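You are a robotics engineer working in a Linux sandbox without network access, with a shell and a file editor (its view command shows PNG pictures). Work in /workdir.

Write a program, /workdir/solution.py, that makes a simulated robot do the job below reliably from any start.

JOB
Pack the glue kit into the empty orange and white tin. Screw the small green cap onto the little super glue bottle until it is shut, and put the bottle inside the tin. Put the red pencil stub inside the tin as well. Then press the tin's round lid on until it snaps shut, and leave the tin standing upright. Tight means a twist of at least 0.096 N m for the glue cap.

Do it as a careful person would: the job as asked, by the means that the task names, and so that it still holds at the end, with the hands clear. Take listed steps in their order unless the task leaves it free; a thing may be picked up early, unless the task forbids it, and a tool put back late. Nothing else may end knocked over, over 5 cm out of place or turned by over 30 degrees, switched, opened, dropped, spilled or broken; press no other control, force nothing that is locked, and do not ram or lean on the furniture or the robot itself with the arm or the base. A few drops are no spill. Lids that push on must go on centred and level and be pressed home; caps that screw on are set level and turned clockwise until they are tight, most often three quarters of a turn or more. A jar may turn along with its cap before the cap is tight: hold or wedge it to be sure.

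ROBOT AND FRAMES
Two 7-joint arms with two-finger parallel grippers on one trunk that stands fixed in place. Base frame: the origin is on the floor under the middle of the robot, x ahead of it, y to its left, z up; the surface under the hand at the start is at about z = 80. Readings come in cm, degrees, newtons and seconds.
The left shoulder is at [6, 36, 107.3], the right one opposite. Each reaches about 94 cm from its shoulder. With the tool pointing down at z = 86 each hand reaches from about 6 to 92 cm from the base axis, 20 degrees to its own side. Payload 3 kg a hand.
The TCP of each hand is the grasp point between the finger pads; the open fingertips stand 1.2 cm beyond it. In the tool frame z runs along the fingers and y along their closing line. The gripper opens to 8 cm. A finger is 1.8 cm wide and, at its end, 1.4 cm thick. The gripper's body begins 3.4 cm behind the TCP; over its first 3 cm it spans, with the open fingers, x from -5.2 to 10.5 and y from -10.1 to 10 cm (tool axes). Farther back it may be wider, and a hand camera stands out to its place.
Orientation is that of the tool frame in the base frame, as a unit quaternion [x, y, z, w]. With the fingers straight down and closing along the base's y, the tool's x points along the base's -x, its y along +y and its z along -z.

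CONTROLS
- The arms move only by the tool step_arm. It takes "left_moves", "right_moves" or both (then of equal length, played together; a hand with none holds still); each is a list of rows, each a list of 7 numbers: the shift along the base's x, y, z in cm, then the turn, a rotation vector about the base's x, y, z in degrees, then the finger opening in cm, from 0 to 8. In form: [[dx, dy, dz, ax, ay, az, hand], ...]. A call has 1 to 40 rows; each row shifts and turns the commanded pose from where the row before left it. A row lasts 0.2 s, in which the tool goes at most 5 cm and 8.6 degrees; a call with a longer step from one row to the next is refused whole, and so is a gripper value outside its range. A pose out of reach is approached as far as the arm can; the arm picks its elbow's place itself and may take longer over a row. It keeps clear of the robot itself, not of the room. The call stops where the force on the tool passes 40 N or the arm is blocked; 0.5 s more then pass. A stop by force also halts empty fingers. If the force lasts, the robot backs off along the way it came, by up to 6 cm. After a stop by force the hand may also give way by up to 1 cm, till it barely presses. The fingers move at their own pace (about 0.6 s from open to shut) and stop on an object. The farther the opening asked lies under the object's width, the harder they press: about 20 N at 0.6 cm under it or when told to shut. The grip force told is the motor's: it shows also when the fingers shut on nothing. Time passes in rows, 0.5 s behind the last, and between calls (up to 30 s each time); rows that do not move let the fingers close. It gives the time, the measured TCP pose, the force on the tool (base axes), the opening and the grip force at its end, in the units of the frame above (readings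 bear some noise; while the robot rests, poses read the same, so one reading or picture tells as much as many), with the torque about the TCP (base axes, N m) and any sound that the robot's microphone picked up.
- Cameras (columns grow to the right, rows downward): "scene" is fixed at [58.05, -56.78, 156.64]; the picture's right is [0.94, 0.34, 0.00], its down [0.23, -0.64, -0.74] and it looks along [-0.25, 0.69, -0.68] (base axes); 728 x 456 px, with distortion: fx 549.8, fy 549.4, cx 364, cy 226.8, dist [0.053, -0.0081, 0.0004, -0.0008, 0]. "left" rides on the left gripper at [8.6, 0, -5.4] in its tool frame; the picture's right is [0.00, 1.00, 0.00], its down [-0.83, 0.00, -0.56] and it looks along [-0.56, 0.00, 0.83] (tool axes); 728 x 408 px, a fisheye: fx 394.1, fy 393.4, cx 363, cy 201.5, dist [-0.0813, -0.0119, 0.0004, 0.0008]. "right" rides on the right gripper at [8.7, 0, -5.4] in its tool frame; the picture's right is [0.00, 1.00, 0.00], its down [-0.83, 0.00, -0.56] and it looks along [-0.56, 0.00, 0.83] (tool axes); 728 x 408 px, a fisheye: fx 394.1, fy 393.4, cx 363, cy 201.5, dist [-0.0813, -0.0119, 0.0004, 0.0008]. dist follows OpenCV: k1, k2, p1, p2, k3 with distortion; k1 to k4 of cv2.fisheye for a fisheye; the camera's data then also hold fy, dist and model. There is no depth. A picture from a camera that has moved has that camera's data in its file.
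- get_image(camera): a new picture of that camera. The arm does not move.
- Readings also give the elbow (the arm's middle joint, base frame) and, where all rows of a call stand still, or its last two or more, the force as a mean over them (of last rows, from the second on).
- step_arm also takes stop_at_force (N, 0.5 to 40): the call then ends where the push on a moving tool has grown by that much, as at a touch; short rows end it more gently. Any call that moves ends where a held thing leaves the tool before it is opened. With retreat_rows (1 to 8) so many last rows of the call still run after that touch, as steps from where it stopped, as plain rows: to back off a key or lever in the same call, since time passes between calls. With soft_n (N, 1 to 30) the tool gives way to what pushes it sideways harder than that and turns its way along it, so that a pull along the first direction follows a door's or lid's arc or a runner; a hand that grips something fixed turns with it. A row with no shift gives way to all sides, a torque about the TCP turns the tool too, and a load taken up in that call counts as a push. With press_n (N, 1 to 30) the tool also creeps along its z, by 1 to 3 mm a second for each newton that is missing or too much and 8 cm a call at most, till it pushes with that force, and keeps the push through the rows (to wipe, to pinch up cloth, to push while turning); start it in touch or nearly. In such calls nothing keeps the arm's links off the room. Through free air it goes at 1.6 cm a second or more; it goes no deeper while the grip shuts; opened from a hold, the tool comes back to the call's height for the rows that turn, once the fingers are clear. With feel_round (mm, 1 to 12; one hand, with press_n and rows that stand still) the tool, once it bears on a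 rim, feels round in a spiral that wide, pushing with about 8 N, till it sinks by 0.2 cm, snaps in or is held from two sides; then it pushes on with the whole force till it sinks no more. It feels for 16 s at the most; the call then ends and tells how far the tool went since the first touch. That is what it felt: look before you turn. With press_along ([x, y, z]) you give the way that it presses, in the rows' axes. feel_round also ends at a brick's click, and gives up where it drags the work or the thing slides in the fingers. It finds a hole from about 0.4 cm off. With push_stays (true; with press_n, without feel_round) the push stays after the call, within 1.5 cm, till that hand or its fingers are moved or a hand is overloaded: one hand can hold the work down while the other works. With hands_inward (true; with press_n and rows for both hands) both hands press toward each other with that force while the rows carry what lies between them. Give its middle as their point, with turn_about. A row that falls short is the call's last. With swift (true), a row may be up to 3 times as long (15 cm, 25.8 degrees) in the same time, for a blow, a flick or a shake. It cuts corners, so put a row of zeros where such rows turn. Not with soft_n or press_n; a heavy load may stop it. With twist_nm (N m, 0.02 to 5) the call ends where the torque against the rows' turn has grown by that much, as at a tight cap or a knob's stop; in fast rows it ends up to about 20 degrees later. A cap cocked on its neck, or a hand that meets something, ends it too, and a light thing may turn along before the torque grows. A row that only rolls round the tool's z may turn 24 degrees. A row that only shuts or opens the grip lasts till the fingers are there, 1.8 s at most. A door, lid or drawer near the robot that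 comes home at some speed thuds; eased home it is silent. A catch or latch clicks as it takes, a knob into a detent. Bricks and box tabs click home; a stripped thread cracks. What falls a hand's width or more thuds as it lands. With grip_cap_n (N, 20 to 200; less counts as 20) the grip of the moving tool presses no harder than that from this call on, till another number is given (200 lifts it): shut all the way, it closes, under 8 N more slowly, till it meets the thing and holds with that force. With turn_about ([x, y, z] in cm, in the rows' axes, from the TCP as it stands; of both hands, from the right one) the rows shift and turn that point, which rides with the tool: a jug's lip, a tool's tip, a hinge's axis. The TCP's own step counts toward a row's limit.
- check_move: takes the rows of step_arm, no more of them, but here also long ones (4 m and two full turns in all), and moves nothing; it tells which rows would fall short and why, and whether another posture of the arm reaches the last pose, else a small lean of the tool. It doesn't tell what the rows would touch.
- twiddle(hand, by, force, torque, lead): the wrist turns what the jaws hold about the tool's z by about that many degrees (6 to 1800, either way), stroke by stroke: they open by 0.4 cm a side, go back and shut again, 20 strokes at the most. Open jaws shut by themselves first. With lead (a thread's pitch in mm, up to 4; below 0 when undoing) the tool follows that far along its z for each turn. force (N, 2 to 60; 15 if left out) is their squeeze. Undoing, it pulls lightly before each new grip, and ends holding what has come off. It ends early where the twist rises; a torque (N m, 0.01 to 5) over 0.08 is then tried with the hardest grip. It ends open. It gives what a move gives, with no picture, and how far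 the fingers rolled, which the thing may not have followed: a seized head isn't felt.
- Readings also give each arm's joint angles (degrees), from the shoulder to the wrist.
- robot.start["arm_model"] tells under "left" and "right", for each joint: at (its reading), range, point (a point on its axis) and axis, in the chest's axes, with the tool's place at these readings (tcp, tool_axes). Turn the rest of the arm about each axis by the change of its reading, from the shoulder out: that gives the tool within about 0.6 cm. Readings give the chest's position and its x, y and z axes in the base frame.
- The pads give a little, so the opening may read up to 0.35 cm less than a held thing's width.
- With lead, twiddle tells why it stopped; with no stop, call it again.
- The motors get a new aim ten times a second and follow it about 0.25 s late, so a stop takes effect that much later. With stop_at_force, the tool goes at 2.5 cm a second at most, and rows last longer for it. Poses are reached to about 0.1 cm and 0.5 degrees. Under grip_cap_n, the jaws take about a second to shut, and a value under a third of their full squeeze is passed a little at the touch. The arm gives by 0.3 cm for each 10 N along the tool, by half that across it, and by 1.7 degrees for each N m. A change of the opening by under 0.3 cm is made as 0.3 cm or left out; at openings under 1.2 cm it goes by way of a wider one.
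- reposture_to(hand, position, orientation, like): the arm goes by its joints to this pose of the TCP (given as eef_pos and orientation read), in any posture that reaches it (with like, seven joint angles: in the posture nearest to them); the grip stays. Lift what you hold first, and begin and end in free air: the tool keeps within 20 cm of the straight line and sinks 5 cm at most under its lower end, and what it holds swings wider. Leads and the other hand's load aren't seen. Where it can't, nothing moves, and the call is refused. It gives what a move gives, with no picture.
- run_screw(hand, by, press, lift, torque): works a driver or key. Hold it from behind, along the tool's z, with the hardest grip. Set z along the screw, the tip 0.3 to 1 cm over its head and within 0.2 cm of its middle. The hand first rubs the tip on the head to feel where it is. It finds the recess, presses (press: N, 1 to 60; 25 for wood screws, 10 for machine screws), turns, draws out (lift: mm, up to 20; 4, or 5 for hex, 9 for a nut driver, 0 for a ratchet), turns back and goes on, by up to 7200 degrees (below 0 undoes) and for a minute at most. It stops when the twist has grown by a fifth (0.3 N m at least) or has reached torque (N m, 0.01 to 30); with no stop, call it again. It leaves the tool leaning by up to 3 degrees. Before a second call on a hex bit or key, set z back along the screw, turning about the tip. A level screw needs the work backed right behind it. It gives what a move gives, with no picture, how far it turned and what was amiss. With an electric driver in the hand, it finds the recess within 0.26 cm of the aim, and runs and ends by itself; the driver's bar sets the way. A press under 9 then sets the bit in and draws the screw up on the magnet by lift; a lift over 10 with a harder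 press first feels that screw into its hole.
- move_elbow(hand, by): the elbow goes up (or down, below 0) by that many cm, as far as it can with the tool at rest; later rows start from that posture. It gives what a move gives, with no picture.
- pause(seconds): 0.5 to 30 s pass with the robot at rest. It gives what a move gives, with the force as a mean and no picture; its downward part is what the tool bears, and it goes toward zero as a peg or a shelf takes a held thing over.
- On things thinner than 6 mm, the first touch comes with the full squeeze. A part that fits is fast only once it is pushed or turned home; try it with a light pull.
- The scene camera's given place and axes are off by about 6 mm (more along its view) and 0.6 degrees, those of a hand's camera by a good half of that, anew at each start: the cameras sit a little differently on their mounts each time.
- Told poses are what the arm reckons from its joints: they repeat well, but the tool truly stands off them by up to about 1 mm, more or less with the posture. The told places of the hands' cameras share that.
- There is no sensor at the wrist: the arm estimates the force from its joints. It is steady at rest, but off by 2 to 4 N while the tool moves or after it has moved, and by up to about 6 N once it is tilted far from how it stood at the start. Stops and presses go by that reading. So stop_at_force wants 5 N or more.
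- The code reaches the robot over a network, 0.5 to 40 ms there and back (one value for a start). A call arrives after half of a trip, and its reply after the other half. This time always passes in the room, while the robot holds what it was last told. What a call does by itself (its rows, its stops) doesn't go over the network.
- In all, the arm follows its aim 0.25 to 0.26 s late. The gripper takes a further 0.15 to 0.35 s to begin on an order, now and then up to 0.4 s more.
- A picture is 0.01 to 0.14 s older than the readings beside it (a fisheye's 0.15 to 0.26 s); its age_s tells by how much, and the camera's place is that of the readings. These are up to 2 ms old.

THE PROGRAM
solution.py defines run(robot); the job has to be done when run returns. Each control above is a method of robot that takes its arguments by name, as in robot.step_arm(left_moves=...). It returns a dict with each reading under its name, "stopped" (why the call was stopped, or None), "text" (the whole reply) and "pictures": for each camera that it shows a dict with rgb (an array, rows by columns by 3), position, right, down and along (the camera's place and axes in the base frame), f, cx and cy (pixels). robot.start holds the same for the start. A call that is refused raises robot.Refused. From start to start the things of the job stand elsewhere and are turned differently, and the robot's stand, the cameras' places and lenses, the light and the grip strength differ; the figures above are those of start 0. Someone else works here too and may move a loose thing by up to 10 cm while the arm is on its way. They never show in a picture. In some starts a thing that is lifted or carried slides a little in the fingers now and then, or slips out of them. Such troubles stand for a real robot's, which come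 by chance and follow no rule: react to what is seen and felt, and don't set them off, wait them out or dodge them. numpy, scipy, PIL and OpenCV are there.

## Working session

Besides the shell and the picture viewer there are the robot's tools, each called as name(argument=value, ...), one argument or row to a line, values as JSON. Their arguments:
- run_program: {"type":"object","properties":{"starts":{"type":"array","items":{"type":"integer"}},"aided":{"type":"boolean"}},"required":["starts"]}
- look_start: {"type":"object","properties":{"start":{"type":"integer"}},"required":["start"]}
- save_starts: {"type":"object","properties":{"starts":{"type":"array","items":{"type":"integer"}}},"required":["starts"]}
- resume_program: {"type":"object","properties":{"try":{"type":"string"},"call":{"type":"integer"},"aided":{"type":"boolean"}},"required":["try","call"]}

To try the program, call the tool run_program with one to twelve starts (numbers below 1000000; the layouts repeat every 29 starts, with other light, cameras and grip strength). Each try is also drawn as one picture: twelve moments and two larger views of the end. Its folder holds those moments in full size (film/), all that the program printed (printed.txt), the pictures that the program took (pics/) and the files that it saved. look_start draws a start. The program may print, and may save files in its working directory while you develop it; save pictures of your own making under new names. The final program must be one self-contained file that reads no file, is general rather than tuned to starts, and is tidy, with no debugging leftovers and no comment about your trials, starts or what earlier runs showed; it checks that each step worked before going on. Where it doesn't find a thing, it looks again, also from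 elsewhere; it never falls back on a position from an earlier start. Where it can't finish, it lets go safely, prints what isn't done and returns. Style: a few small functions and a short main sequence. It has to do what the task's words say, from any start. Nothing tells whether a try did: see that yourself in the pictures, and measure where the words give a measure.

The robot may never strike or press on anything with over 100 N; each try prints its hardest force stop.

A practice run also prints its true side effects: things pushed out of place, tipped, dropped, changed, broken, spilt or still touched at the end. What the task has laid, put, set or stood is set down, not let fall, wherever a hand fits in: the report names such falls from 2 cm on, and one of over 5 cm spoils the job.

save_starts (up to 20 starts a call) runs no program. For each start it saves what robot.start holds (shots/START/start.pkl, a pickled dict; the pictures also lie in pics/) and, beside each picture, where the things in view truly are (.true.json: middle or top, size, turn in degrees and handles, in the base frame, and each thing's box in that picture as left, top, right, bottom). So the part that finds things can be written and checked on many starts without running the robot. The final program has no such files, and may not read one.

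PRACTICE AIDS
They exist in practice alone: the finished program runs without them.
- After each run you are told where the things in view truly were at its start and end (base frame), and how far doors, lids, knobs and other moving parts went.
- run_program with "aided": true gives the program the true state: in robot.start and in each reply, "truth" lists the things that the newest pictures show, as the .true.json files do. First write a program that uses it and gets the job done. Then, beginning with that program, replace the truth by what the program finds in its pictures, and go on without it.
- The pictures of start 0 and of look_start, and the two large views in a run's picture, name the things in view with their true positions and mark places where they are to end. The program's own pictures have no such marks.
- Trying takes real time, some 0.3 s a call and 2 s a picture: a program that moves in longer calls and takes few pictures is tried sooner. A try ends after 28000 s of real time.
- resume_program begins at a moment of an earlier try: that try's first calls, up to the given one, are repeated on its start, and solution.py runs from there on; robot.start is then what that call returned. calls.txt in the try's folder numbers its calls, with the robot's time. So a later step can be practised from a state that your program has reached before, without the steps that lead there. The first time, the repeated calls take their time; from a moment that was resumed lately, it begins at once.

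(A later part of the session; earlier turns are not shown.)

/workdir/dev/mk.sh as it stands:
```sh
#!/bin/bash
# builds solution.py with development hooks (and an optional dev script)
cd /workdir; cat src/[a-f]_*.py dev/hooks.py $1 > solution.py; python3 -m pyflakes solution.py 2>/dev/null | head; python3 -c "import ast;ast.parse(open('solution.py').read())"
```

```bash
cd /workdir && cat src/e_bench.py src/f_job.py
```

```text
# ---------------------------------------------------------------- finding the things

STATIONS = ((53, 19, 121), (44, 33, 119), (65, 16, 116), (40, 15, 113), (58, 40, 114))
RIVALS = (("cap", "fitted cap"), ("lid", "laid lid"))


class Bench(Arms):
    """The arms with their cameras, and what they have found out."""

    def __init__(self, robot):
        super().__init__(robot)
        self.mounts = {hand: np.zeros(6) for hand in HANDS}
        self.where = {}         # the middle of each thing's foot
        self.pencil_yaw = 0.0
        self.bare = None        # the spots of GRID on which nothing lies
        self.tight = False

    def look(self, hand):
        self.call("pause", seconds=0.5)     # a picture is older than its pose, so the hand has to be at rest
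        picture = self.call("get_image", camera=hand)["pictures"][hand]
        fingers = [self.rotation(hand).apply(solid) + self.place(hand) for solid in finger_solids(self.width(hand))]
        return View(picture, self.mounts[hand], fingers)

    def survey(self, names, enough):
        """Looks over the bench for these things, from more and more places till `enough` of them are found."""
        views, ratings = [], {name: [] for name in names}
        for hand in HANDS:
            self.rise(hand, TRAVEL + 5)
            self.opening[hand] = 8.0
        for x, y, z in STATIONS:
            self.move_all({hand: (np.array([x, SIDE[hand] * y, z], float), 0.0, -22.0) for hand in HANDS})
            views += [self.look(hand) for hand in HANDS]
            for name in names:
                ratings[name] += [rate(view, name) for view in views[-2:]]
            self.take_stock(views, ratings)
            if len(views) > 2 and enough(self.where):
                return
        raise Trouble("not seen on the bench: " + ", ".join(name for name in names if name not in self.where))

    def take_stock(self, views, ratings):
        found = {name: best_spot(ratings[name]) for name in ratings}
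        for pair in RIVALS:
            if all(name in found for name in pair):
                del found[min(pair, key=lambda name: found[name][1])]
        self.where = {name: at(spot, SIGNS[name][1]) for name, (spot, support) in found.items() if support > 0}
        self.bare = np.any([bare_wood(view) for view in views], 0)
        if "pencil" in self.where:
            nearest = sorted(views, key=lambda view: dist(view.pose()[0], self.where["pencil"]))
            poses = filter(None, (pencil_pose(view, self.where["pencil"]) for view in nearest))
            self.pencil_yaw = next(poses, (None, self.pencil_yaw))[1]

    def room(self, but=None):
        """Gives a measure of how far places are from the bench's edge and from all things on it but one."""
        taken = np.uint8(~self.bare)
        if but:
            taken[np.hypot(*(GRID - self.where[but]).T[:2]).reshape(GRID_SIZE) < 7.5] = 0
        taken = cv2.morphologyEx(cv2.morphologyEx(taken, cv2.MORPH_CLOSE, np.ones((3, 3))), cv2.MORPH_OPEN, np.ones((5, 5)))
        for name in self.where.keys() - {but}:
            taken[np.hypot(*(GRID - self.where[name]).T[:2]).reshape(GRID_SIZE) < RADII[name]] = 1
        gaps = cv2.distanceTransform(1 - np.pad(taken, 1, constant_values=1), cv2.DIST_L2, 5)[1:-1, 1:-1] * CELL
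        return lambda places: np.nan_to_num(sample(gaps, ((places - GRID[0]) / CELL)[..., 1::-1]))

    def sight(self, views, name, span):
        """Where these views show a thing, within the span of where it was."""
        if name == "pencil":
            pose = pencil_pose(views[0], self.where[name])
            if pose:
                self.pencil_yaw = pose[1]
                return pose[0]
        else:
            shape, least = SHAPES[name]
            place, contrast = search(views, shape, self.where[name], (span, span, 0))
            if contrast > least:
                return fit(views, shape, place)[0]
        raise Trouble(f"the {name} is not where it was")

    def aim(self, hand, name, z, yaw, aside=0.0, span=2.5, within=0.25):
        """Brings the hand over a thing and follows it till a look finds it where it was expected."""
        for _ in range(4):
            expected = self.where[name]
            goal = at(expected + aside, z)
            if dist(self.place(hand), goal) > 3 or abs(self.angles(hand)[0] - yaw) > 20:
                self.travel(hand, at(goal, max(z, TRAVEL - 3)), yaw, over=max(z, TRAVEL))
            if self.place(hand)[2] > z + 0.5:
                self.move(hand, at(goal, self.place(hand)[2]), yaw, 0.0)
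                self.sink(hand, goal, yaw)
            self.move(hand, goal, yaw, 0.0, speed=1.0)
            view = self.look(hand)
            self.where[name] = self.sight([view], name, span)
            if dist(self.where[name], expected) < within:
                return view
        raise Trouble(f"the {name} does not stay in place")

    def look_round(self, hand, name):
        views = []
        for turn, aside in ((45, 5), (-45, -5), (-135, 0)):
            yaw = self.outward(hand, self.where[name]) + SIDE[hand] * turn
            self.travel(hand, at(self.where[name] + aside * heading(yaw + 90), TRAVEL - 2), yaw, over=TRAVEL - 2)
            views.append(self.look(hand))
        return views

    def calibrate(self, hand, name, views):
        """Puts the camera's mount right by views of one thing from several sides."""
        places = [self.sight([view], name, 3.0) for view in views]
        mount, place, miss = fit_mount(views, SHAPES[name][0], places)
        if miss > 1.0 or np.abs(mount).max() > 2.5:
            raise Trouble(f"the views of the {name} do not agree")
        self.mounts[hand][:], self.where[name] = mount, place

    def in_tin(self, hand, tone):
        """Looks straight down into the tin; tells whether something of this tone lies in it."""
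        self.opening[hand] = 8.0
        self.travel(hand, at(self.where["tin"] + 4.75 * heading(0), TRAVEL + 1), 0.0, -30.0)
        view = self.look(hand)
        self.where["tin"] = self.sight([view], "tin", 2.5)
        mouth = np.zeros(view.rgb.shape[:2], np.uint8)
        cv2.fillPoly(mouth, [np.int32(view.outline(arc(4.3, 11.3, 36) + self.where["tin"])[1])], 1)
        return np.sum(view.tones[mouth > 0, tone] > 0.5) > 60


# ---------------------------------------------------------------- room to work in

# The boxes of a hand: from and to along its heading, half the width, and the height over the TCP.
HAND_BOXES = ((-2.2, 2.2, 10.3, 3.3), (-3.2, 3.2, 10.3, 5.0), (0, 5.4, 1.8, 4.4), (-11.1, 0, 2.5, 4.9), (-1, 1, 4.5, -FINGER))
LID_REACH = 11.6        # from the lid's middle to each open hand beside it


def clearance(place, yaw, thing, radius, top):
    """How far an upright hand at this pose stays from a standing cylinder."""
    ahead, aside = (thing - place) @ heading(yaw), abs((thing - place) @ heading(yaw + 90))
    return min(np.hypot(max(back - ahead, ahead - front, 0), max(aside - half, 0))
               for back, front, half, height in HAND_BOXES if place[2] + height < top + 0.4) - radius


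def tin_margin(bench, tin, name):
    """By how much a tin standing there would leave the hands room for this thing."""
    place = bench.where[name]
    if name == "pencil":
        return max(clearance(place, bench.pencil_yaw + turn, tin, TIN_R, TIN_TOP) for turn in (0, 180)) - 1.0
    if name == "lid":
        return min(clearance(place + heading(yaw) * LID_REACH, 0, tin, TIN_R, TIN_TOP) for yaw in (90, -90)) - 1.0
    return dist(tin, place) - (12.5 if name == "cap" else 16.5)


def tin_suits(bench, tin, names, margin):
    reach = min(bench.spare_reach(hand, tin + heading(90) * SIDE[hand] * 8) for hand in HANDS)
    return reach > margin and all(tin_margin(bench, tin, name) > margin for name in names if name in bench.where)


def make_room(bench, needed, later=()):
    """Moves the tin if it is out of reach or stands in the way of the things needed now."""
    tin = bench.where["tin"]
    if tin_suits(bench, tin, needed, 0):
        return
    room = bench.room(but="tin")
    spots = GRID.reshape(*GRID_SIZE, 3)[::3, ::3].reshape(-1, 3)
    ways = tin + np.linspace(0, 1, 40)[:, None, None] * (spots - tin)
    spots = spots[(room(spots) > 7) & (room(ways).min(0) > min(6.3, room(tin[None])[0] - 0.3))]
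    for names in ((*needed, *later), needed):
        for spot in sorted(spots, key=lambda spot: dist(spot, tin)):
            if tin_suits(bench, spot, names, 2.0):
                return move_tin(bench, spot)
    raise Trouble("there is no free place for the tin")


def move_tin(bench, goal):
    """Carries the tin by its rim, just over the bench."""
    def ease(choice):
        return min(bench.spare_reach(choice[0], place + 5 * heading(choice[1])) for place in (bench.where["tin"], goal))

    hand, side = max(((hand, side) for hand in HANDS for side in range(0, 360, 30)), key=ease)
    rim = 5.0 * heading(side)
    yaw = bench.wrist_yaws(hand, bench.where["tin"] + rim, (side - 90, side + 90))[0]
    bench.park(OTHER[hand])
    bench.opening[hand] = 4.0
    bench.aim(hand, "tin", TIN_TOP + 6, yaw, rim, within=1.0)
    bench.aim(hand, "tin", TIN_TOP + 2, yaw, rim, within=0.4)
    bench.sink(hand, at(bench.where["tin"] + rim, TIN_TOP - 0.3))
    bench.take(hand, "tin")
    bench.rise(hand, TIN_TOP + 0.4, speed=0.5)
    bench.move(hand, at(goal + rim, TIN_TOP + 0.4), yaw, speed=1.2)
    bench.check_hold(hand)
    bench.move(hand, at(goal + rim, TIN_TOP - 0.3), speed=0.3, stop_at_force=8)
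    bench.grip(hand, 4.0)
    bench.rise(hand, TIN_TOP + 6)
    bench.where["tin"] = goal
    bench.where["tin"] = bench.sight([bench.look(hand)], "tin", 2.5)


# ---------------------------------------------------------------- the glue

GRIP_DEPTH = 0.5        # of the TCP under the cap's top
NOZZLE_TOP, COLLAR_TOP = TABLE + 7.8, TABLE + 5.8
STOW_SIDE = -45.0       # the bottle stands on this side of the tin's middle, the pencil goes opposite


def take_cap(bench):
    """Picks up the loose cap with the left hand; gives the middle of its lower edge in the tool's frame."""
    z = TABLE + CAP_H - GRIP_DEPTH
    bench.opening["left"] = 4.0
    views = bench.look_round("left", "cap")
    bench.calibrate("left", "cap", views)
    cap, tin, bottle = (bench.where[name] for name in ("cap", "tin", "bottle"))
    nearby = ((tin, TIN_R, TIN_TOP), (bottle, 1.3, TABLE + 5), (bottle, 0.5, NOZZLE_TOP))
    yaw = max(bench.wrist_yaws("left", cap, range(0, 360, 10)),
              key=lambda yaw: min(3, *(clearance(at(cap, z), yaw, *thing) for thing in nearby)))
    views += [bench.aim("left", "cap", height, yaw, span=span) for height, span in ((z + 3.2, 1.5), (z, 0.7))]
    bench.calibrate("left", "cap", views)
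    bench.settle("left", at(bench.where["cap"], z), yaw)
    bench.take("left", "cap")
    cap = bench.sight([bench.look("left")], "cap", 0.5)
    return bench.rotation("left").inv().apply(cap - bench.place("left"))


def held_cap(bench, view, edge):
    """Where the held cap's lower edge is now; it may have slid down the fingers since `edge` was taken."""
    bench.check_hold("left")
    turn = bench.rotation("left")
    place, contrast = search([view], CAP, bench.place("left") + turn.apply(edge), (0, 0.3, 1.6), turn * FLIP)
    if contrast < 0.15:
        raise Trouble("the cap sits askew in the fingers")
    return fit([view], CAP, place, (0.03, 0.2, 0.5, 0, 0), turn * FLIP)[0]


def start_cap(bench, edge):
    """Sets the held cap on the neck, till the bottle comes along when it is lifted, and gives it half a turn."""
    yaw = bench.outward("left", bench.where["bottle"]) + 85
    view = bench.aim("left", "bottle", NOZZLE_TOP + 2 + edge[2], yaw)

    def line_up(view, height, ahead=0.0):
        bench.where["bottle"] = bench.sight([view], "bottle", 0.8)
        way = at(bench.where["bottle"], height) + ahead * heading(yaw) - held_cap(bench, view, edge)
        goal = bench.place("left") + way
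        bench.settle("left", at(goal, bench.place("left")[2]), yaw)
        bench.settle("left", goal, yaw)

    line_up(view, NOZZLE_TOP + 0.4)
    line_up(bench.look("left"), COLLAR_TOP + 0.8)
    view = bench.look("left")
    for ahead in (0, 0.07, -0.07, 0.14, -0.14, 0.21, -0.21, 0.28, -0.28):
        line_up(view, COLLAR_TOP + 0.3, ahead)
        bench.touch("left", bench.place("left")[2] - 1.2)
        seated = bench.place("left")
        bench.move("left", seated + 1.2 * UP, speed=0.5)
        view = bench.look("left")
        if search([view], BOTTLE, bench.where["bottle"] + 0.6 * UP, (0, 0, 1.0))[0][2] > TABLE + 0.6:
            bench.move("left", seated, speed=0.3, stop_at_force=8)
            bench.roll("left", 200, 12, press_n=6)
            return
    raise Trouble("the cap does not go onto the neck")


def take_bottle(bench):
    """Picks up the standing bottle by its cap."""
    z = TABLE + CAP_SHUT + CAP_H - GRIP_DEPTH
    yaw = bench.outward("left", bench.where["fitted cap"])
    bench.opening["left"] = 4.0
    for height, span in ((z + 6, 2.5), (z + 2.5, 1.0)):
        bench.aim("left", "fitted cap", height, yaw, span=span)
    bench.sink("left", at(bench.where["fitted cap"], z))
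    bench.take("left", "cap")


def hanging_bottle(bench, views, drop=CAP_SHUT + CAP_H - GRIP_DEPTH):
    """The foot and the frame of the capped bottle, which is about in line with the left hand."""
    frame = bench.rotation("left") * FLIP
    foot, contrast = search(views, CAPPED, bench.place("left") - frame.apply(drop * UP), (0, 0.5, 1.6), frame)
    foot, frame = fit(views, CAPPED, foot, (0.3, 0.3, 0.5, 3, 3), frame)
    if search(views, CAPPED[1:], foot, (0.5, 0.5, 0), frame)[1] < 0.1:
        raise Trouble("the bottle does not hang from its cap")
    return foot, frame


def meeting_place(bench):
    """A place that both hands reach, near the left one and well away from the tin's mouth."""
    start, tin = bench.place("left"), bench.where["tin"]
    def worth(spot):
        gap = min(dist(start + share * (spot - start), tin) for share in np.linspace(0, 1, 12))
        return min(gap, 10) + min(dist(spot - 3 * heading(90), tin), 15) - 0.1 * dist(spot, start)

    return max((np.array([x, y, 102.0]) for x in range(45, 59, 2) for y in range(-6, 25, 2)), key=worth)


def face_cap(bench):
    """Lines the open left hand up with the cap of the bottle in the right one, rolled back for a stroke."""
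    views = [bench.look("left")]
    bench.roll("left", -80)
    views.append(bench.look("left"))
    foot, frame = hanging_bottle(bench, views)
    axis = frame.apply(UP)
    way = foot + axis * (CAP_SHUT + CAP_H - GRIP_DEPTH) - bench.place("left")
    turn = np.degrees(np.cross(bench.rotation("left").apply(UP), -axis))
    bench.play({"left": [[*way / 4, *turn / 4, bench.opening["left"]]] * 4})


def tighten(bench):
    """The right hand holds the bottle while the left one turns the cap till it slips in the fingers."""
    spot = meeting_place(bench)
    down, across = attitude(-90, 45).apply(UP), attitude(90, 45).apply(UP)
    standby = spot + 5.3 * down - 10 * across
    bench.opening["right"] = 7.0
    bench.move_all({"left": (spot, -90.0, 45.0), "right": (standby, 90.0, 45.0)})
    foot, frame = hanging_bottle(bench, [bench.look("left")])
    bench.check_hold("left")
    bench.move("right", foot + frame.apply(2.3 * UP), speed=2)
    bench.take("right", "bottle")
    bench.grip("left", 3.5)
    face_cap(bench)
    for stroke in range(6):
        bench.take("left", "cap", force=28)
        bench.roll("left", 170, 12)
        twist = {hand: np.array(bench.state[hand + "_ft_torque"]) for hand in HANDS}
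        bench.grip("left", 3.5)
        bench.check_hold("right")
        twist = [(twist[hand] - bench.state[hand + "_ft_torque"]) @ down for hand in HANDS]
        note("twist", stroke, twist)
        bench.tight = stroke >= 2 and twist[1] > TIGHT
        if bench.tight or stroke == 5:
            break
        bench.roll("left", -170)
    bench.tight = True
    bench.roll("left", -90)
    bench.take("left", "cap")
    bench.grip("right", 7.0)
    bench.move("right", standby)
    bench.move("left", spot, STOW_SIDE, 0.0)
    bench.park("right")


def stow_bottle(bench):
    aside = heading(STOW_SIDE)
    bench.aim("left", "tin", TIN_TOP + 10.5, STOW_SIDE, aside)
    view = bench.aim("left", "tin", TIN_TOP + 4, STOW_SIDE, aside, within=0.4)
    drop = bench.place("left")[2] - hanging_bottle(bench, [view])[0][2]
    lowest = max(TIN_TOP - 3.2, TABLE + 0.3 + drop)
    bench.sink("left", at(bench.where["tin"] + aside, lowest + 0.6))
    bench.touch("left", lowest)
    bench.grip("left", 2.2)
    bench.rise("left", TRAVEL + 1)


def pack_glue(bench):
    def complete(found):
        return "tin" in found and (bench.tight or "fitted cap" in found or {"cap", "bottle"} <= found.keys())

    bench.survey(("tin", "cap", "fitted cap", "bottle", "pencil", "lid"), complete)
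    if bench.tight and bench.in_tin("left", GREEN):
        return
    capped = "fitted cap" in bench.where
    make_room(bench, ("fitted cap",) if capped else ("cap", "bottle"), ("pencil", "lid"))
    bench.park("right")
    if capped:
        take_bottle(bench)
    else:
        start_cap(bench, take_cap(bench))
    bench.rise("left", TIN_TOP + 10.3, speed=3)
    if not bench.tight:
        tighten(bench)
    stow_bottle(bench)
    if not bench.in_tin("left", GREEN):
        raise Trouble("the bottle is not seen in the tin")


# ---------------------------------------------------------------- the pencil

def take_pencil(bench, hand):
    def yaw():
        pencil = bench.where["pencil"]
        yaws = bench.wrist_yaws(hand, pencil, (bench.pencil_yaw, bench.pencil_yaw + 180))
        return max(yaws, key=lambda yaw: min(2, clearance(pencil, yaw, bench.where["tin"], TIN_R, TIN_TOP)))

    bench.opening[hand] = 3.0
    bench.aim(hand, "pencil", TRAVEL - 3, yaw(), within=1.0)
    if clearance(bench.where["pencil"], yaw(), bench.where["tin"], TIN_R, TIN_TOP) < 0.3:
        raise Trouble("the pencil lies too near the tin")
    bench.aim(hand, "pencil", TABLE + 3.5, yaw(), within=0.4)
    bench.sink(hand, at(bench.where["pencil"], TABLE + FINGER + 0.5), yaw())
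    bench.touch(hand, TABLE + FINGER - 0.5)
    bench.shift({hand: 0.05 * UP}, 1.0)
    bench.take(hand, "pencil")


def pack_pencil(bench):
    bench.survey(("tin", "pencil", "lid"), lambda found: {"tin", "pencil"} <= found.keys())
    make_room(bench, ("pencil",), ("lid",))
    hand = max(HANDS, key=lambda hand: min(bench.spare_reach(hand, bench.where[name]) for name in ("pencil", "tin")))
    bench.park(OTHER[hand])
    take_pencil(bench, hand)
    aside = -0.9 * heading(STOW_SIDE)
    yaw = bench.wrist_yaws(hand, bench.where["tin"], (STOW_SIDE + 90, STOW_SIDE - 90))[0]
    bench.aim(hand, "tin", TIN_TOP + 3, yaw, aside, within=0.4)
    bench.check_hold(hand)
    bench.sink(hand, at(bench.where["tin"] + aside, TIN_TOP - 1.8))
    bench.check_hold(hand)
    bench.grip(hand, 1.6)
    bench.in_tin(hand, RED)


# ---------------------------------------------------------------- the lid

LID_GRIP = 20.55        # between the two TCPs, when the backs of the open fingers squeeze the lid


def beside(bench, middle, z, reach, **options):
    """Takes the two hands to either side of a place."""
    bench.move_all({hand: (at(middle, z) + heading(90) * SIDE[hand] * reach, 0.0, 0.0) for hand in HANDS}, **options)


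def between(bench):
    return (bench.place("left") + bench.place("right")) / 2


def carry(bench, goal, speed):
    bench.shift({hand: goal - between(bench) for hand in HANDS}, speed)


def take_lid(bench):
    """The lid is wider than a hand opens, so it is squeezed between the two hands."""
    bench.move("right", at(bench.where["lid"], TRAVEL + 3) - 14 * heading(90), 0.0)
    beside(bench, bench.where["lid"], TRAVEL + 3, 14)
    beside(bench, bench.where["lid"], TRAVEL - 3, LID_REACH)
    beside(bench, bench.where["lid"], TABLE + 3, LID_REACH, speed=0.5, stop_at_force=10)
    if between(bench)[2] > TABLE + 3.5:
        raise Trouble("something is in the hands' way")
    bench.where["lid"] = bench.sight([bench.look("right")], "lid", 0.8)
    beside(bench, bench.where["lid"], TABLE + FINGER + 0.6, LID_REACH, speed=1)
    for hand in HANDS:
        bench.touch(hand, TABLE + FINGER - 0.6)
    bench.shift({hand: 0.04 * UP for hand in HANDS}, 1.0)
    inward = (dist(bench.place("left"), bench.place("right")) - LID_GRIP) / 2
    bench.shift({hand: -SIDE[hand] * inward * heading(90) for hand in HANDS}, 0.17)


def release_lid(bench):
    bench.shift({hand: 2.0 * SIDE[hand] * heading(90) for hand in HANDS}, 0.4)
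    beside(bench, between(bench), TRAVEL + 3, 14)


def lay_lid(bench):
    make_room(bench, ("lid",))
    bench.park("left")
    bench.opening = {hand: 8.0 for hand in HANDS}
    bench.calibrate("right", "lid", bench.look_round("right", "lid"))
    bench.aim("right", "tin", TIN_TOP + 7, 0.0)
    bench.aim("right", "lid", TRAVEL - 3, 0.0)
    take_lid(bench)
    home = between(bench)
    try:
        carry(bench, at(home, TIN_TOP + 4), 1.5)
        carry(bench, at(bench.where["tin"], TIN_TOP + 4), 1.5)
        views = [bench.look(hand) for hand in HANDS]
        lid, contrast = search(views, LID, between(bench) - FINGER * UP, (1.5, 1.5, 0))
        if contrast < 0.3:
            raise Trouble("the lid is not between the hands")
        lid, tin = fit(views, LID, lid, (1, 1, 0.3, 0, 0))[0], bench.sight(views, "tin", 1.5)
        note("lid over", lid - between(bench), tin - bench.where["tin"])
    except Trouble:
        carry(bench, at(home, between(bench)[2]), 1.5)
        carry(bench, home + 0.1 * UP, 1.0)
        release_lid(bench)
        raise
    goal = between(bench) + at(tin, TIN_TOP + 0.2) - lid
    carry(bench, goal + 0.7 * UP, 1.0)
    carry(bench, goal, 0.25)
    release_lid(bench)
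    bench.where["tin"], bench.where["laid lid"] = tin, at(tin, TIN_TOP)


def lid_offset(bench, hand):
    """How far the lid lies off the tin's middle, by two views across each other."""
    views = [bench.aim(hand, "laid lid", TIN_TOP + 7, yaw, within=1.0) for yaw in (-SIDE[hand] * 90.0, 0.0)]
    lid = bench.where["laid lid"] = bench.sight(views, "laid lid", 1.0)
    tin = fit(views, TIN_WALL, search(views, TIN_WALL, at(lid, TABLE), (1.5, 1.5, 0))[0])[0]
    return (lid - tin) * [1, 1, 0]


def nudge_lid(bench, hand, offset):
    """Pushes the lid's edge toward the tin's middle with the shut fingers."""
    yaw, outward = bench.wrist_yaws(hand, bench.where["laid lid"], (bearing(offset), bearing(offset) + 180))[0], heading(bearing(offset))
    contact = at(bench.where["laid lid"] + 6.15 * outward, TIN_TOP + FINGER + 0.1)
    bench.travel(hand, contact + outward + 2 * UP, yaw)
    bench.sink(hand, contact + outward)
    bench.move(hand, contact - offset, speed=0.2)
    bench.move(hand, contact + outward, speed=1)


def press_lid(bench):
    hand = max(HANDS, key=lambda hand: bench.spare_reach(hand, bench.where["laid lid"]))
    bench.park(OTHER[hand])
    bench.opening[hand] = 0.0
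    for allowed in (0.25, 0.2, 0.15, 0.12, 0.12):
        offset = lid_offset(bench, hand)
        note("lid offset", offset)
        if np.linalg.norm(offset) > allowed:
            nudge_lid(bench, hand, offset)
            continue
        bench.move(hand, at(bench.where["laid lid"], TIN_TOP + FINGER + 0.9), speed=2)
        bench.sounds = ""
        bench.move(hand, at(bench.where["laid lid"], TIN_TOP + FINGER - 0.7), speed=0.05, stop_at_force=26)
        bench.rise(hand, TRAVEL)
        if "snap" in bench.sounds:
            return
    raise Trouble("the lid does not snap shut")


def shut_tin(bench):
    bench.survey(("tin", "lid", "laid lid"), lambda found: "laid lid" in found or {"tin", "lid"} <= found.keys())
    if "laid lid" not in bench.where:
        lay_lid(bench)
    press_lid(bench)


# ---------------------------------------------------------------- the job

def ready_right_camera(bench):
    bench.survey(("lid",), lambda found: "lid" in found)
    bench.park("left")
    bench.calibrate("right", "lid", bench.look_round("right", "lid"))


def set_down(bench, hand):
    """Puts what the hand holds on a free part of the bench."""
    if bench.load[hand] != "tin":
        start, spots = bench.place(hand), GRID[bench.room()(GRID) > 4]
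        spots = [spot for spot in spots[::7] if bench.spare_reach(hand, spot) > 6 and dist(spot, bench.where["tin"]) > 26]
        spot = min(spots, key=lambda spot: dist(spot, start))
        bench.travel(hand, at(spot, TIN_TOP - 1), bench.outward(hand, spot), over=TIN_TOP + 10.5)
    bench.move(hand, at(bench.place(hand), TABLE + 0.5), speed=0.3, stop_at_force=5)
    bench.grip(hand, 4.0)


def let_go(bench):
    """Frees the hands after a trouble, without dropping anything."""
    if all(bench.holds(hand) for hand in HANDS):
        bench.grip("right", 7.0)
    for hand in HANDS:
        if not bench.holds(hand) and bench.opening[hand] == 0:
            bench.grip(hand, bench.width(hand) + 1.0)
    for hand in sorted(HANDS, key=bench.holds):
        along = bench.rotation(hand).apply(UP)
        if bench.load[hand] != "tin" and bench.place(hand)[2] < TIN_TOP + 13:
            bench.shift({hand: along * (TIN_TOP + 13 - bench.place(hand)[2]) / min(along[2], -0.7)}, 3.0)
        if bench.holds(hand):
            set_down(bench, hand)
        bench.park(hand)


def attempt(bench, step, tries=8):
    """Does a step, and begins it afresh after a trouble; gives the last trouble if it never worked."""
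    for _ in range(tries):
        try:
            return step(bench)
        except Trouble as trouble:
            last = trouble
            note("TROUBLE", trouble)
        try:
            let_go(bench)
        except Trouble as trouble:
            note("TROUBLE in let_go", trouble)
    return last


STEPS = ((ready_right_camera, None), (pack_glue, "the glue is not capped and in the tin"),
         (pack_pencil, "the pencil is not in the tin"), (shut_tin, "the tin is not shut"))


def run(robot):
    bench = Bench(robot)
    for done, (step, _) in enumerate(STEPS):
        trouble = attempt(bench, step)
        if trouble:
            print(f"Stopped because {trouble}. Not done:", "; ".join(lack for _, lack in STEPS[done:] if lack))
            return
    for hand in HANDS:
        bench.park(hand)
```

```bash
cd /workdir && cat dev/hooks.py dev/sh.py dev/v.py
```

```text
# ---- development hooks
import pickle, sys, traceback, time
_log=open('log.txt','w'); _B=[]; SH=[]; TR={}
_N={'cap':'glue cap','bottle':'super glue bottle','tin':'wood varnish tin','lid':'lid','pencil':'pencil stub'}
def _f(x):
    if isinstance(x,(np.ndarray,list,tuple)):
        try: return str(np.round(np.array(x,float),2).tolist())
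        except Exception: return str(x)
    return f'{x:.2f}' if isinstance(x,float) else str(x)[:170]
def note(*a):
    _log.write((f"{_B[0].state['t']:.0f} " if _B else '')+' '.join(map(_f,a))+'\n'); _log.flush()
    if a[0].startswith('TROUBLE'):
        b=_B[0]; note('   at',_stack(traceback.extract_tb(a[1].__traceback__)),b.place('left'),b.width('left'),b.place('right'),b.width('right'),b.sounds[-40:],len(SH)); b.sounds=''
def _stack(fr): return '>'.join(f.name for f in fr if f.name not in('run','attempt','_run','w','<module>','<listcomp>','<lambda>','<genexpr>','_look','_call'))[-70:]
def _truth(n):
    t=TR.get(_N[n.split()[-1]]); return t and np.array([*t['centre'][:2],t['foot_top_z'][0]])
_call0=Arms.call; _n=[0]
def _call(self,control,**k):
    if not _B: _B.append(self)
    r=_call0(self,control,**k); _n[0]+=1; self.seen=[t['name'] for t in r.get('truth',[])] if control=='get_image' else getattr(self,'seen',[])
    if control=='get_image': TR.update({t['name']:t for t in r.get('truth',[])})
    return r
Arms.call=_call
_look0=Bench.look
def _look(self,hand):
    v=_look0(self,hand); p={k:x for k,x in v.picture.items() if k!='rgb'}; st=[f.name for f in traceback.extract_stack()[:-1] if not f.name.startswith(('<','_')) and f.name!='w']
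    p.update(png=cv2.imencode('.png',v.picture['rgb'])[1],tag='/'.join(st[-2:]),truth={k:TR.get(x) for k,x in _N.items()},seen=[k for k,x in _N.items() if x in self.seen],cam=hand,tcp=self.place(hand),quat=self.state[hand+'_orientation'],width=self.width(hand),mount=self.mounts[hand].copy(),t=self.state['t'],call=_n[0])
    SH.append(p); return v
Bench.look=_look
def _wrap(owner,name,after):
    f=getattr(owner,name) if owner else globals()[name]
    def w(*a,**k):
        r=f(*a,**k); after(r,*a,**k); return r
    setattr(owner,name,w) if owner else globals().__setitem__(name,w)
def _err(n,p):
    t=_truth(n); return '' if t is None else 'err '+_f(p-t)
_wrap(Bench,'survey',lambda r,b,*a:note('survey',len(SH),'call',_n[0],'; '.join(f"{n} {np.round(p[:2]).astype(int).tolist()} {'' if _truth(n) is None else round(dist(p,_truth(n)),1)}" for n,p in b.where.items())))
_wrap(Bench,'calibrate',lambda r,b,h,n,v:note('calib',h,b.mounts[h],_err(n,b.where[n])))
_wrap(Bench,'in_tin',lambda r,b,h,t:note('in_tin',t,r))
_wrap(Arms,'take',lambda r,b,h,n,**k:note('take',h,n,b.width(h),b.state[h+'_grip_force'],'call',_n[0]) if not k else None)
_wrap(Arms,'touch',lambda r,b,h,z:note('  touch',h,r,b.place(h)))
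_wrap(None,'move_tin',lambda r,b,g:note('tin moved',g,b.where['tin'],_err('tin',b.where['tin'])))
_wrap(None,'held_cap',lambda r,b,v,e:note('  held',b.rotation('left').inv().apply(r-b.place('left')),'off',b.rotation('left').inv().apply(r-b.where['bottle'])[:2],_err('cap',r)))
_wrap(None,'hanging_bottle',lambda r,b,v:note('  hanging',b.rotation('left').inv().apply(r[0]-b.place('left')),((b.rotation('left')*FLIP).inv()*r[1]).as_rotvec(degrees=True)[:2],'' if 'super glue bottle' not in TR else 'err '+_f(r[0]+r[1].apply(3.9*UP)-TR['super glue bottle']['centre'])))
_run=run
def run(robot):
    if 'arm_model' not in robot.start: robot.start['arm_model']={h:{'point':[[6,36*SIDE[h],0]]} for h in HANDS}
    try: globals().get('dev_run',_run)(robot); note('end')
    except Exception: note('ERROR'); _log.write(traceback.format_exc()); _log.flush(); print('ERROR')
    finally: pickle.dump(SH,open('shots.pkl','wb'))
import pickle, cv2, numpy as np, glob, sys
def shots(run):
    S=pickle.load(open(f'/workdir/runs/{run}/shots.pkl','rb'))
    for p in S: p['rgb']=cv2.imdecode(p['png'],1)
    return S
def sheet(ims,labels=None,cols=3,s=1.0,out='/tmp/m.png'):
    ims=[cv2.resize(i,None,fx=s,fy=s,interpolation=cv2.INTER_AREA if s<1 else cv2.INTER_CUBIC) if s!=1 else i.copy() for i in ims]
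    ims=[np.dstack([i]*3) if i.ndim==2 else i for i in ims]
    w=max(i.shape[1] for i in ims);h=max(i.shape[0] for i in ims)
    M=np.zeros((h*((len(ims)+cols-1)//cols),w*cols,3),np.uint8)
    for k,i in enumerate(ims):
        i=np.ascontiguousarray(i.astype(np.uint8))
        if labels: cv2.putText(i,str(labels[k]),(3,13),0,0.45,(0,0,0),3);cv2.putText(i,str(labels[k]),(3,13),0,0.45,(255,255,0),1)
        M[k//cols*h:k//cols*h+i.shape[0],k%cols*w:k%cols*w+i.shape[1]]=i
    cv2.imwrite(out,M[:,:,::-1])
if __name__=='__main__':
    S=shots(sys.argv[1]); idx=range(len(S)) if len(sys.argv)<3 or sys.argv[2]=='all' else eval(sys.argv[2])
    sheet([S[i]['rgb'] for i in idx],[f"{i} {S[i]['tag']} {S[i]['cam']}" for i in idx],int(sys.argv[3]) if len(sys.argv)>3 else 4,float(sys.argv[4]) if len(sys.argv)>4 else 0.5)
RUNS=['015_start0','015_start1','015_start2','018_start3','018_start4']+[f'022_start{k}' for k in range(5,15)]
NEW=[f'023_start{k}' for k in (29,30,31,32,36,37,42,43)]
import sys; sys.path.insert(0,'/workdir/dev')
from sh import *
for f in ('a_head','c_view','d_things'): exec(open(f'/workdir/src/{f}.py').read())
MM=pickle.load(open('/workdir/dev/mm2.pkl','rb'))
def tp(p,n): return np.array(p['truth'][n]['centre'])
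def mk(p,r=None):
    m=p['mount'] if 'mount' in p else MM.get(r,{}).get(p['cam'],np.zeros(6))*(p['tag']!='survey')
    R=Rotation.from_quat(p['quat']); return View(p,m,[R.apply(s)+p['tcp'] for s in finger_solids(p['width'])])
def draw(v,solids,edges=(),s=3,pad=15):
    P=[v.outline(x)[1] for x in solids]; A=np.vstack(P); lo=np.maximum(A.min(0)-pad,0).astype(int); hi=(A.max(0)+pad).astype(int)
    im=cv2.resize(v.picture['rgb'][lo[1]:hi[1],lo[0]:hi[0]],None,fx=s,fy=s,interpolation=cv2.INTER_CUBIC)
    for q in A: cv2.circle(im,tuple(np.round(((q-lo+0.5)*s-0.5)*16).astype(int)),12,(0,80,255),-1,cv2.LINE_AA,4)
    for e in edges:
        for q in e: cv2.circle(im,tuple(np.round(((q-lo+0.5)*s-0.5)*16).astype(int)),12,(255,255,0),-1,cv2.LINE_AA,4)
    return im
```

```bash
cd /workdir && dev/mk.sh && wc -l solution.py
```

```text
1091 solution.py
```

run_program(
  starts=[0,33],
  aided=true,
)

```text
start 0: the program ran to its end; ended at 590 s after 447 calls; force stops 0; side effects: none; picture: runs/024_start0/film.png
truly, at the start (base frame, cm): super glue bottle middle [59.0, 43.9, 83.9], turned 48.0 degrees; wood varnish tin middle [38.9, -1.5, 85.8], turned 120.0 degrees; pencil stub middle [48.5, 16.2, 80.4], turned -35.0 degrees; glue cap middle [52.0, 30.0, 81.4], turned -90.0 degrees; sanding block middle [62.5, -7.0, 81.5], turned -82.0 degrees; lid middle [48.0, -18.0, 80.2], turned -90.0 degrees
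truly, at the end (base frame, cm): super glue bottle middle [61.6, 11.6, 83.9], turned 107.0 degrees; wood varnish tin middle [38.9, -1.5, 85.8], turned 120.0 degrees; pencil stub middle [48.5, 16.2, 80.4], turned -35.0 degrees; maple test piece middle [64.0, -53.5, 80.9], turned -86.0 degrees
truly, parts that move: bar clamp screw handle turns from -432 (shut) to 4032 (open) degrees: 0 at the start, 0 to 0 on the way, 0 at the end; bar clamp pad slides from -3 (shut) to 28 (open) mm: 0 at the start, 0 to 0 on the way, 0 at the end; bar clamp clutch lever turns from 0 (shut) to 14 (open) degrees: -0 at the start, -0 to -0 on the way, -0 at the end; bar clamp jaw slides from 30 (shut) to 325 (open) mm: 122.5 at the start, 122.5 to 122.5 on the way, 122.5 at the end; caliper slider slides from 0 (shut) to 150 (open) mm: 0 at the start, 0 to 0 on the way, 0 at the end; caliper power button slides from 0 (shut) to 1 (open) mm: -0 at the start, -0 to -0 on the way, -0 at the end; caliper zero button slides from 0 (shut) to 1 (open) mm: -0 at the start, -0 to -0 on the way, -0 at the end
Stopped because the bottle does not hang from its cap. Not done: the glue is not capped and in the tin; the pencil is not in the tin; the tin is not shut

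start 33: the program ran to its end; ended at 591 s after 437 calls; force stops 0; side effects: none; picture: runs/024_start33/film.png
truly, at the start (base frame, cm): super glue bottle middle [59.7, 16.4, 83.9], turned 106.0 degrees; wood varnish tin middle [51.9, 0.4, 85.8], turned 174.0 degrees; pencil stub middle [42.2, -37.1, 80.4], turned -126.0 degrees; sanding block middle [62.5, -17.0, 81.5], turned -82.0 degrees; lid middle [48.0, -28.0, 80.2], turned -90.0 degrees; torn glue card middle [65.6, -34.7, 80.0], turned -15.0 degrees; glue cap middle [52.0, 20.0, 81.4], turned -90.0 degrees; card shim middle [78.5, -32.5, 80.0], turned -78.0 degrees; bar clamp pad middle [80.6, -18.6, 81.3], slid to 0.0 (shut -0.3, open 2.8); bar clamp screw handle middle [76.4, -7.9, 81.3], turned to 0.0 degrees (shut -432.0, open 4032.0)
truly, at the end (base frame, cm): super glue bottle middle [73.2, 15.6, 83.9], turned -156.0 degrees; wood varnish tin middle [51.9, 0.4, 85.8], turned 174.0 degrees; pencil stub middle [42.2, -37.1, 80.4], turned -126.0 degrees; lid middle [48.0, -28.0, 80.2], turned -90.0 degrees; maple test piece middle [64.0, -63.5, 80.9], turned -86.0 degrees; torn glue card middle [65.6, -34.7, 80.0], turned -15.0 degrees
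truly, parts that move: bar clamp pad slides from -3 (shut) to 28 (open) mm: 0 at the start, 0 to 0 on the way, 0 at the end; bar clamp screw handle turns from -432 (shut) to 4032 (open) degrees: 0 at the start, 0 to 0 on the way, 0 at the end; bar clamp clutch lever turns from 0 (shut) to 14 (open) degrees: -0 at the start, -0 to -0 on the way, -0 at the end; bar clamp jaw slides from 30 (shut) to 325 (open) mm: 122.5 at the start, 122.5 to 122.5 on the way, 122.5 at the end; caliper slider slides from 0 (shut) to 150 (open) mm: 0 at the start, 0 to 0 on the way, 0 at the end; caliper power button slides from 0 (shut) to 1 (open) mm: -0 at the start, -0 to -0 on the way, -0 at the end; caliper zero button slides from 0 (shut) to 1 (open) mm: -0 at the start, -0 to -0 on the way, -0 at the end
Stopped because the bottle does not hang from its cap. Not done: the glue is not capped and in the tin; the pencil is not in the tin; the tin is not shut
```

```bash
cd /workdir && head -50 runs/024_start0/log.txt; echo; head -30 runs/024_start33/log.txt; python3 dev/sh.py 024_start0 "range(24)" 4 0.5
```

```text
12 survey 4 call 10 lid [48, -18] 0.0
26 calib right [-0.29, -0.33, 0.47, 0.1, 0.06, 0.03] err [0.1, 0.01, 0.0]
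41 survey 11 call 31 tin [39, -2] 0.6; cap [52, 30] 0.4; bottle [58, 43] 1.3; pencil [48, 16] 0.5; lid [48, -18] 0.0
57 calib left [0.41, 0.07, -0.8, -0.09, -0.17, -0.13] err [0.0, 0.02, 0.0]
73 calib left [0.32, -0.06, -0.7, 0.18, -0.39, -0.15] err [-0.02, 0.02, 0.0]
77 take left cap 1.60 20.10 call 59
90   held [-0.04, -0.02, 2.34] off [-0.06, -0.01] err [-0.05, -0.01, -0.01]
96   held [-0.05, 0.02, 2.29] off [0.04, 0.04] err [-0.06, -0.04, 0.03]
101   held [-0.04, -0.0, 2.31] off [-0.03, 0.02] err [-0.02, 0.04, -0.01]
104   touch left True [59.01, 43.91, 87.86]
118   hanging [0.11, -0.04, 7.62] [-0.36, 0.27] err [-0.0, 0.23, 0.04]
121 take right bottle 2.47 20.00 call 100
126   hanging [0.04, 0.05, 7.58] [-0.01, 0.51] err [0.02, 0.17, 0.05]
134 twist 0 [-0.13, 0.15]
142 twist 1 [-0.01, 0.05]
150 twist 2 [-0.06, 0.11]
153 take left cap 1.60 20.20 call 120
173 TROUBLE the bottle does not hang from its cap
173    at pack_glue>stow_bottle>hanging_bottle [39.61, -2.21, 95.71] 1.60 [40.02, -48.01, 114.07] 6.99  28
198 survey 32 call 153 tin [39, -2] 0.6; fitted cap [38, -28] 0.1; pencil [48, 16] 0.5; lid [48, -18] 0.0
204 in_tin 0 False
217 take left cap 1.60 20.00 call 169
228 TROUBLE the bottle does not hang from its cap
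228    at pack_glue>stow_bottle>hanging_bottle [39.58, -2.18, 95.71] 1.60 [39.98, -48.0, 113.98] 7.99  37
252 survey 41 call 196 tin [39, -2] 0.6; fitted cap [63, 8] 0.1; bottle [63, 7] 0.9; pencil [48, 16] 0.5; lid [48, -18] 0.0
259 in_tin 0 False
273 take left cap 1.60 19.90 call 212
284 TROUBLE the bottle does not hang from its cap
284    at pack_glue>stow_bottle>hanging_bottle [39.56, -2.17, 95.69] 1.60 [40.0, -48.0, 113.96] 7.99  46
308 survey 50 call 239 tin [39, -2] 0.6; fitted cap [39, -28] 0.1; pencil [48, 16] 0.5; lid [48, -18] 0.0
315 in_tin 0 False
330 take left cap 1.60 20.30 call 255
341 TROUBLE the bottle does not hang from its cap
341    at pack_glue>stow_bottle>hanging_bottle [39.65, -2.22, 95.71] 1.60 [39.96, -48.14, 114.03] 7.99  55
370 survey 59 call 282 tin [39, -2] 0.6; fitted cap [64, 6] 0.0; bottle [64, 5] 0.8; pencil [48, 16] 0.5; lid [48, -18] 0.0
379 in_tin 0 False
393 take left cap 1.60 19.80 call 298
404 TROUBLE the bottle does not hang from its cap
404    at pack_glue>stow_bottle>hanging_bottle [39.58, -2.19, 95.68] 1.60 [39.99, -47.96, 113.95] 7.99  64
429 survey 68 call 325 tin [39, -2] 0.6; fitted cap [59, 15] 0.3; bottle [59, 14] 0.5; pencil [48, 16] 0.5; lid [48, -18] 0.0
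436 in_tin 0 False
451 take left cap 1.60 19.80 call 344
462 TROUBLE the bottle does not hang from its cap
462    at pack_glue>stow_bottle>hanging_bottle [39.62, -2.19, 95.66] 1.60 [39.96, -47.99, 113.97] 7.99  74
488 survey 78 call 371 tin [39, -2] 0.6; fitted cap [40, -28] 0.1; pencil [48, 17] 1.1; lid [48, -18] 0.0
495 in_tin 0 False
509 take left cap 1.60 19.60 call 387
520 TROUBLE the bottle does not hang from its cap
520    at pack_glue>stow_bottle>hanging_bottle [39.67, -2.24, 95.74] 1.60 [40.01, -47.99, 113.98] 7.99  83
545 survey 87 call 414 tin [39, -2] 0.6; fitted cap [64, 5] 0.1; bottle [65, 4] 0.9; pencil [48, 17] 1.1; lid [48, -18] 0.0

10 survey 4 call 10 lid [48, -28] 0.0
26 calib right [0.02, -0.07, 0.43, 0.03, 0.07, 0.02] err [0.08, -0.07, 0.0]
41 survey 11 call 31 tin [52, 0] 0.1; cap [52, 20] 0.0; bottle [60, 16] 0.1; pencil [43, -36] 0.9; lid [48, -28] 0.0
57 calib left [-0.07, 0.1, -0.39, -0.02, -0.07, -0.17] err [0.04, 0.08, 0.0]
74 calib left [-0.06, 0.02, -0.28, 0.13, -0.03, -0.16] err [0.02, 0.08, 0.0]
77 take left cap 1.58 22.10 call 56
86   held [0.04, 0.03, 2.33] off [0.2, 0.01] err [0.0, 0.06, -0.02]
93   held [0.06, 0.05, 2.3] off [0.03, 0.04] err [-0.0, 0.06, -0.01]
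97   held [0.02, 0.04, 2.29] off [-0.04, 0.0] err [0.02, 0.12, 0.03]
101   touch left True [59.8, 16.48, 87.87]
115   hanging [0.22, -0.01, 7.6] [-0.34, 0.51] err [-0.01, 0.24, 0.01]
119 take right bottle 2.45 22.40 call 96
124   hanging [0.07, 0.24, 7.65] [0.4, 0.19] err [0.02, 0.22, 0.01]
131 twist 0 [-0.45, 0.09]
140 twist 1 [-0.2, 0.1]
148 twist 2 [-0.16, 0.11]
150 take left cap 1.58 22.20 call 116
168 TROUBLE the bottle does not hang from its cap
168    at pack_glue>stow_bottle>hanging_bottle [52.71, -0.17, 95.68] 1.58 [39.98, -47.96, 114.03] 6.97  26
192 survey 30 call 146 tin [52, 0] 0.4; fitted cap [39, -22] 0.1; bottle [76, -27] 37.3; pencil [43, -36] 0.9; lid [48, -28] 0.0
200 in_tin 0 False
215 take left cap 1.58 22.10 call 162
226 TROUBLE the bottle does not hang from its cap
226    at pack_glue>stow_bottle>hanging_bottle [52.66, -0.16, 95.66] 1.58 [40.04, -48.0, 114.05] 7.97  35
252 survey 39 call 189 tin [52, 0] 0.4; fitted cap [71, 18] 0.0; bottle [71, 17] 1.2; pencil [43, -36] 1.5; lid [48, -28] 0.0
258 in_tin 0 False
271 take left cap 1.58 22.30 call 205
282 TROUBLE the bottle does not hang from its cap
282    at pack_glue>stow_bottle>hanging_bottle [52.66, -0.17, 95.68] 1.58 [39.98, -48.01, 113.96] 7.97  44
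308 survey 48 call 232 tin [52, 0] 0.4; fitted cap [40, -22] 0.0; bottle [76, -27] 36.3; pencil [43, -36] 0.9; lid [48, -28] 0.0
```

View /tmp/m.png

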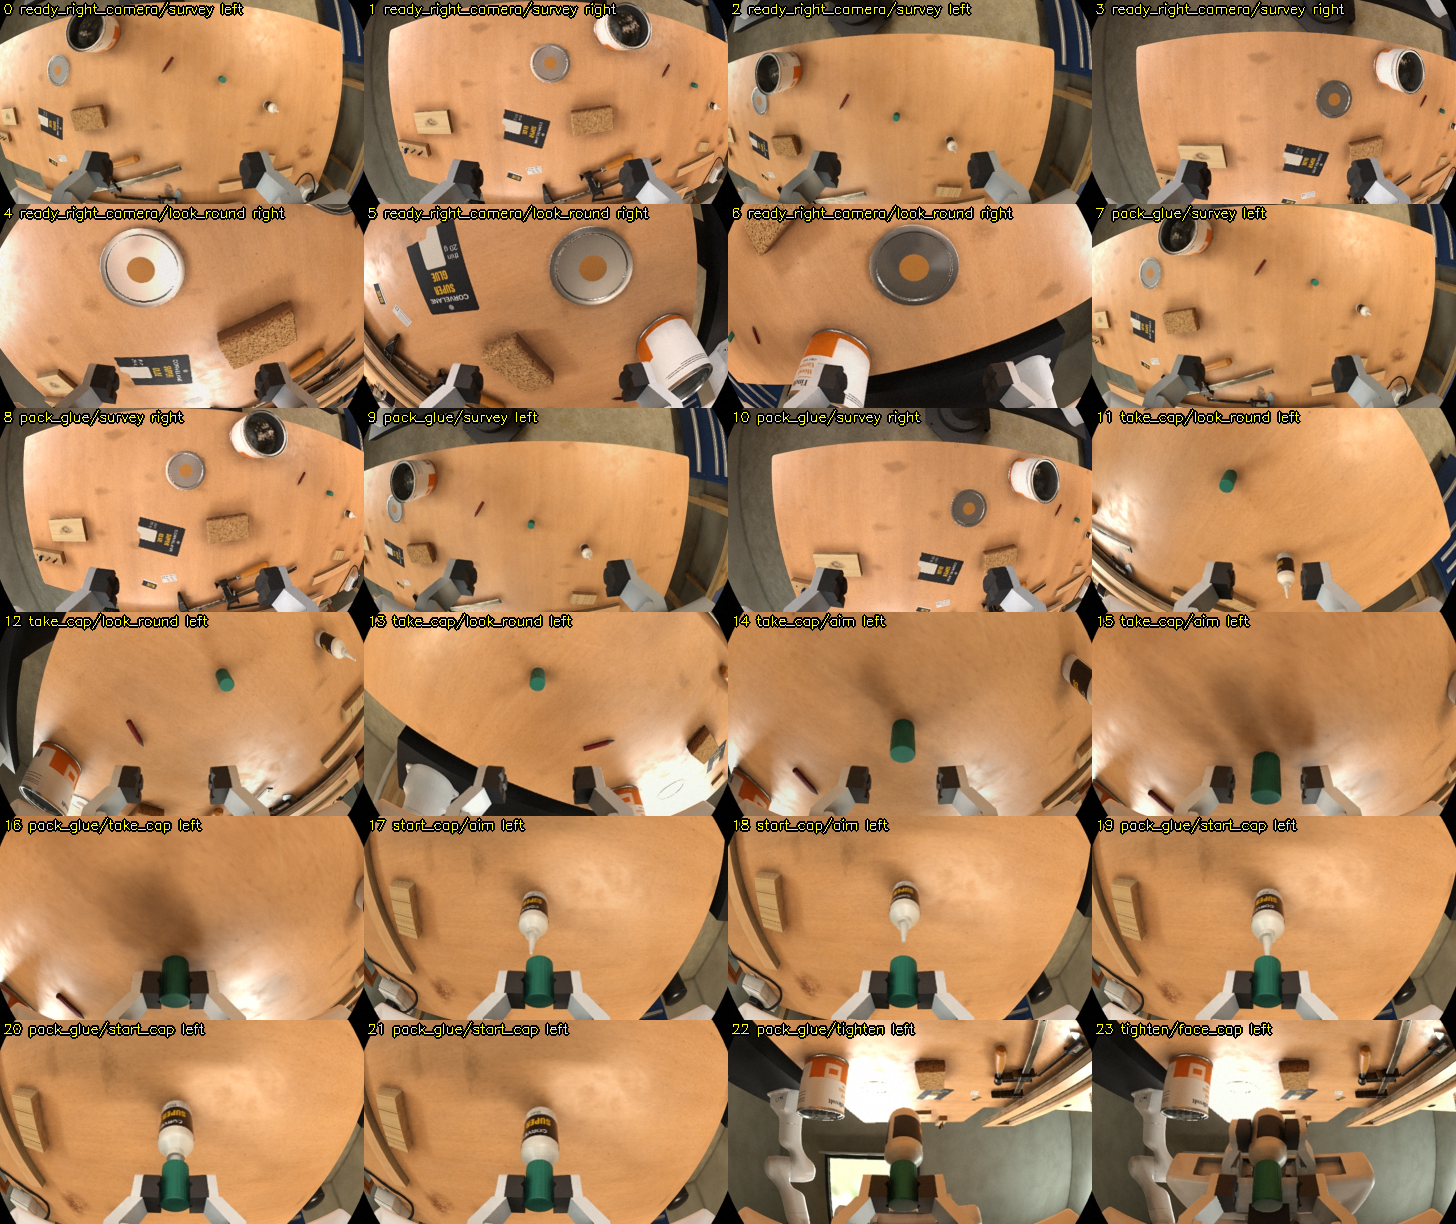

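```bash
cd /workdir && python3 dev/sh.py 024_start0 "range(23,37)" 3 0.7
```

```text
(no output)
```

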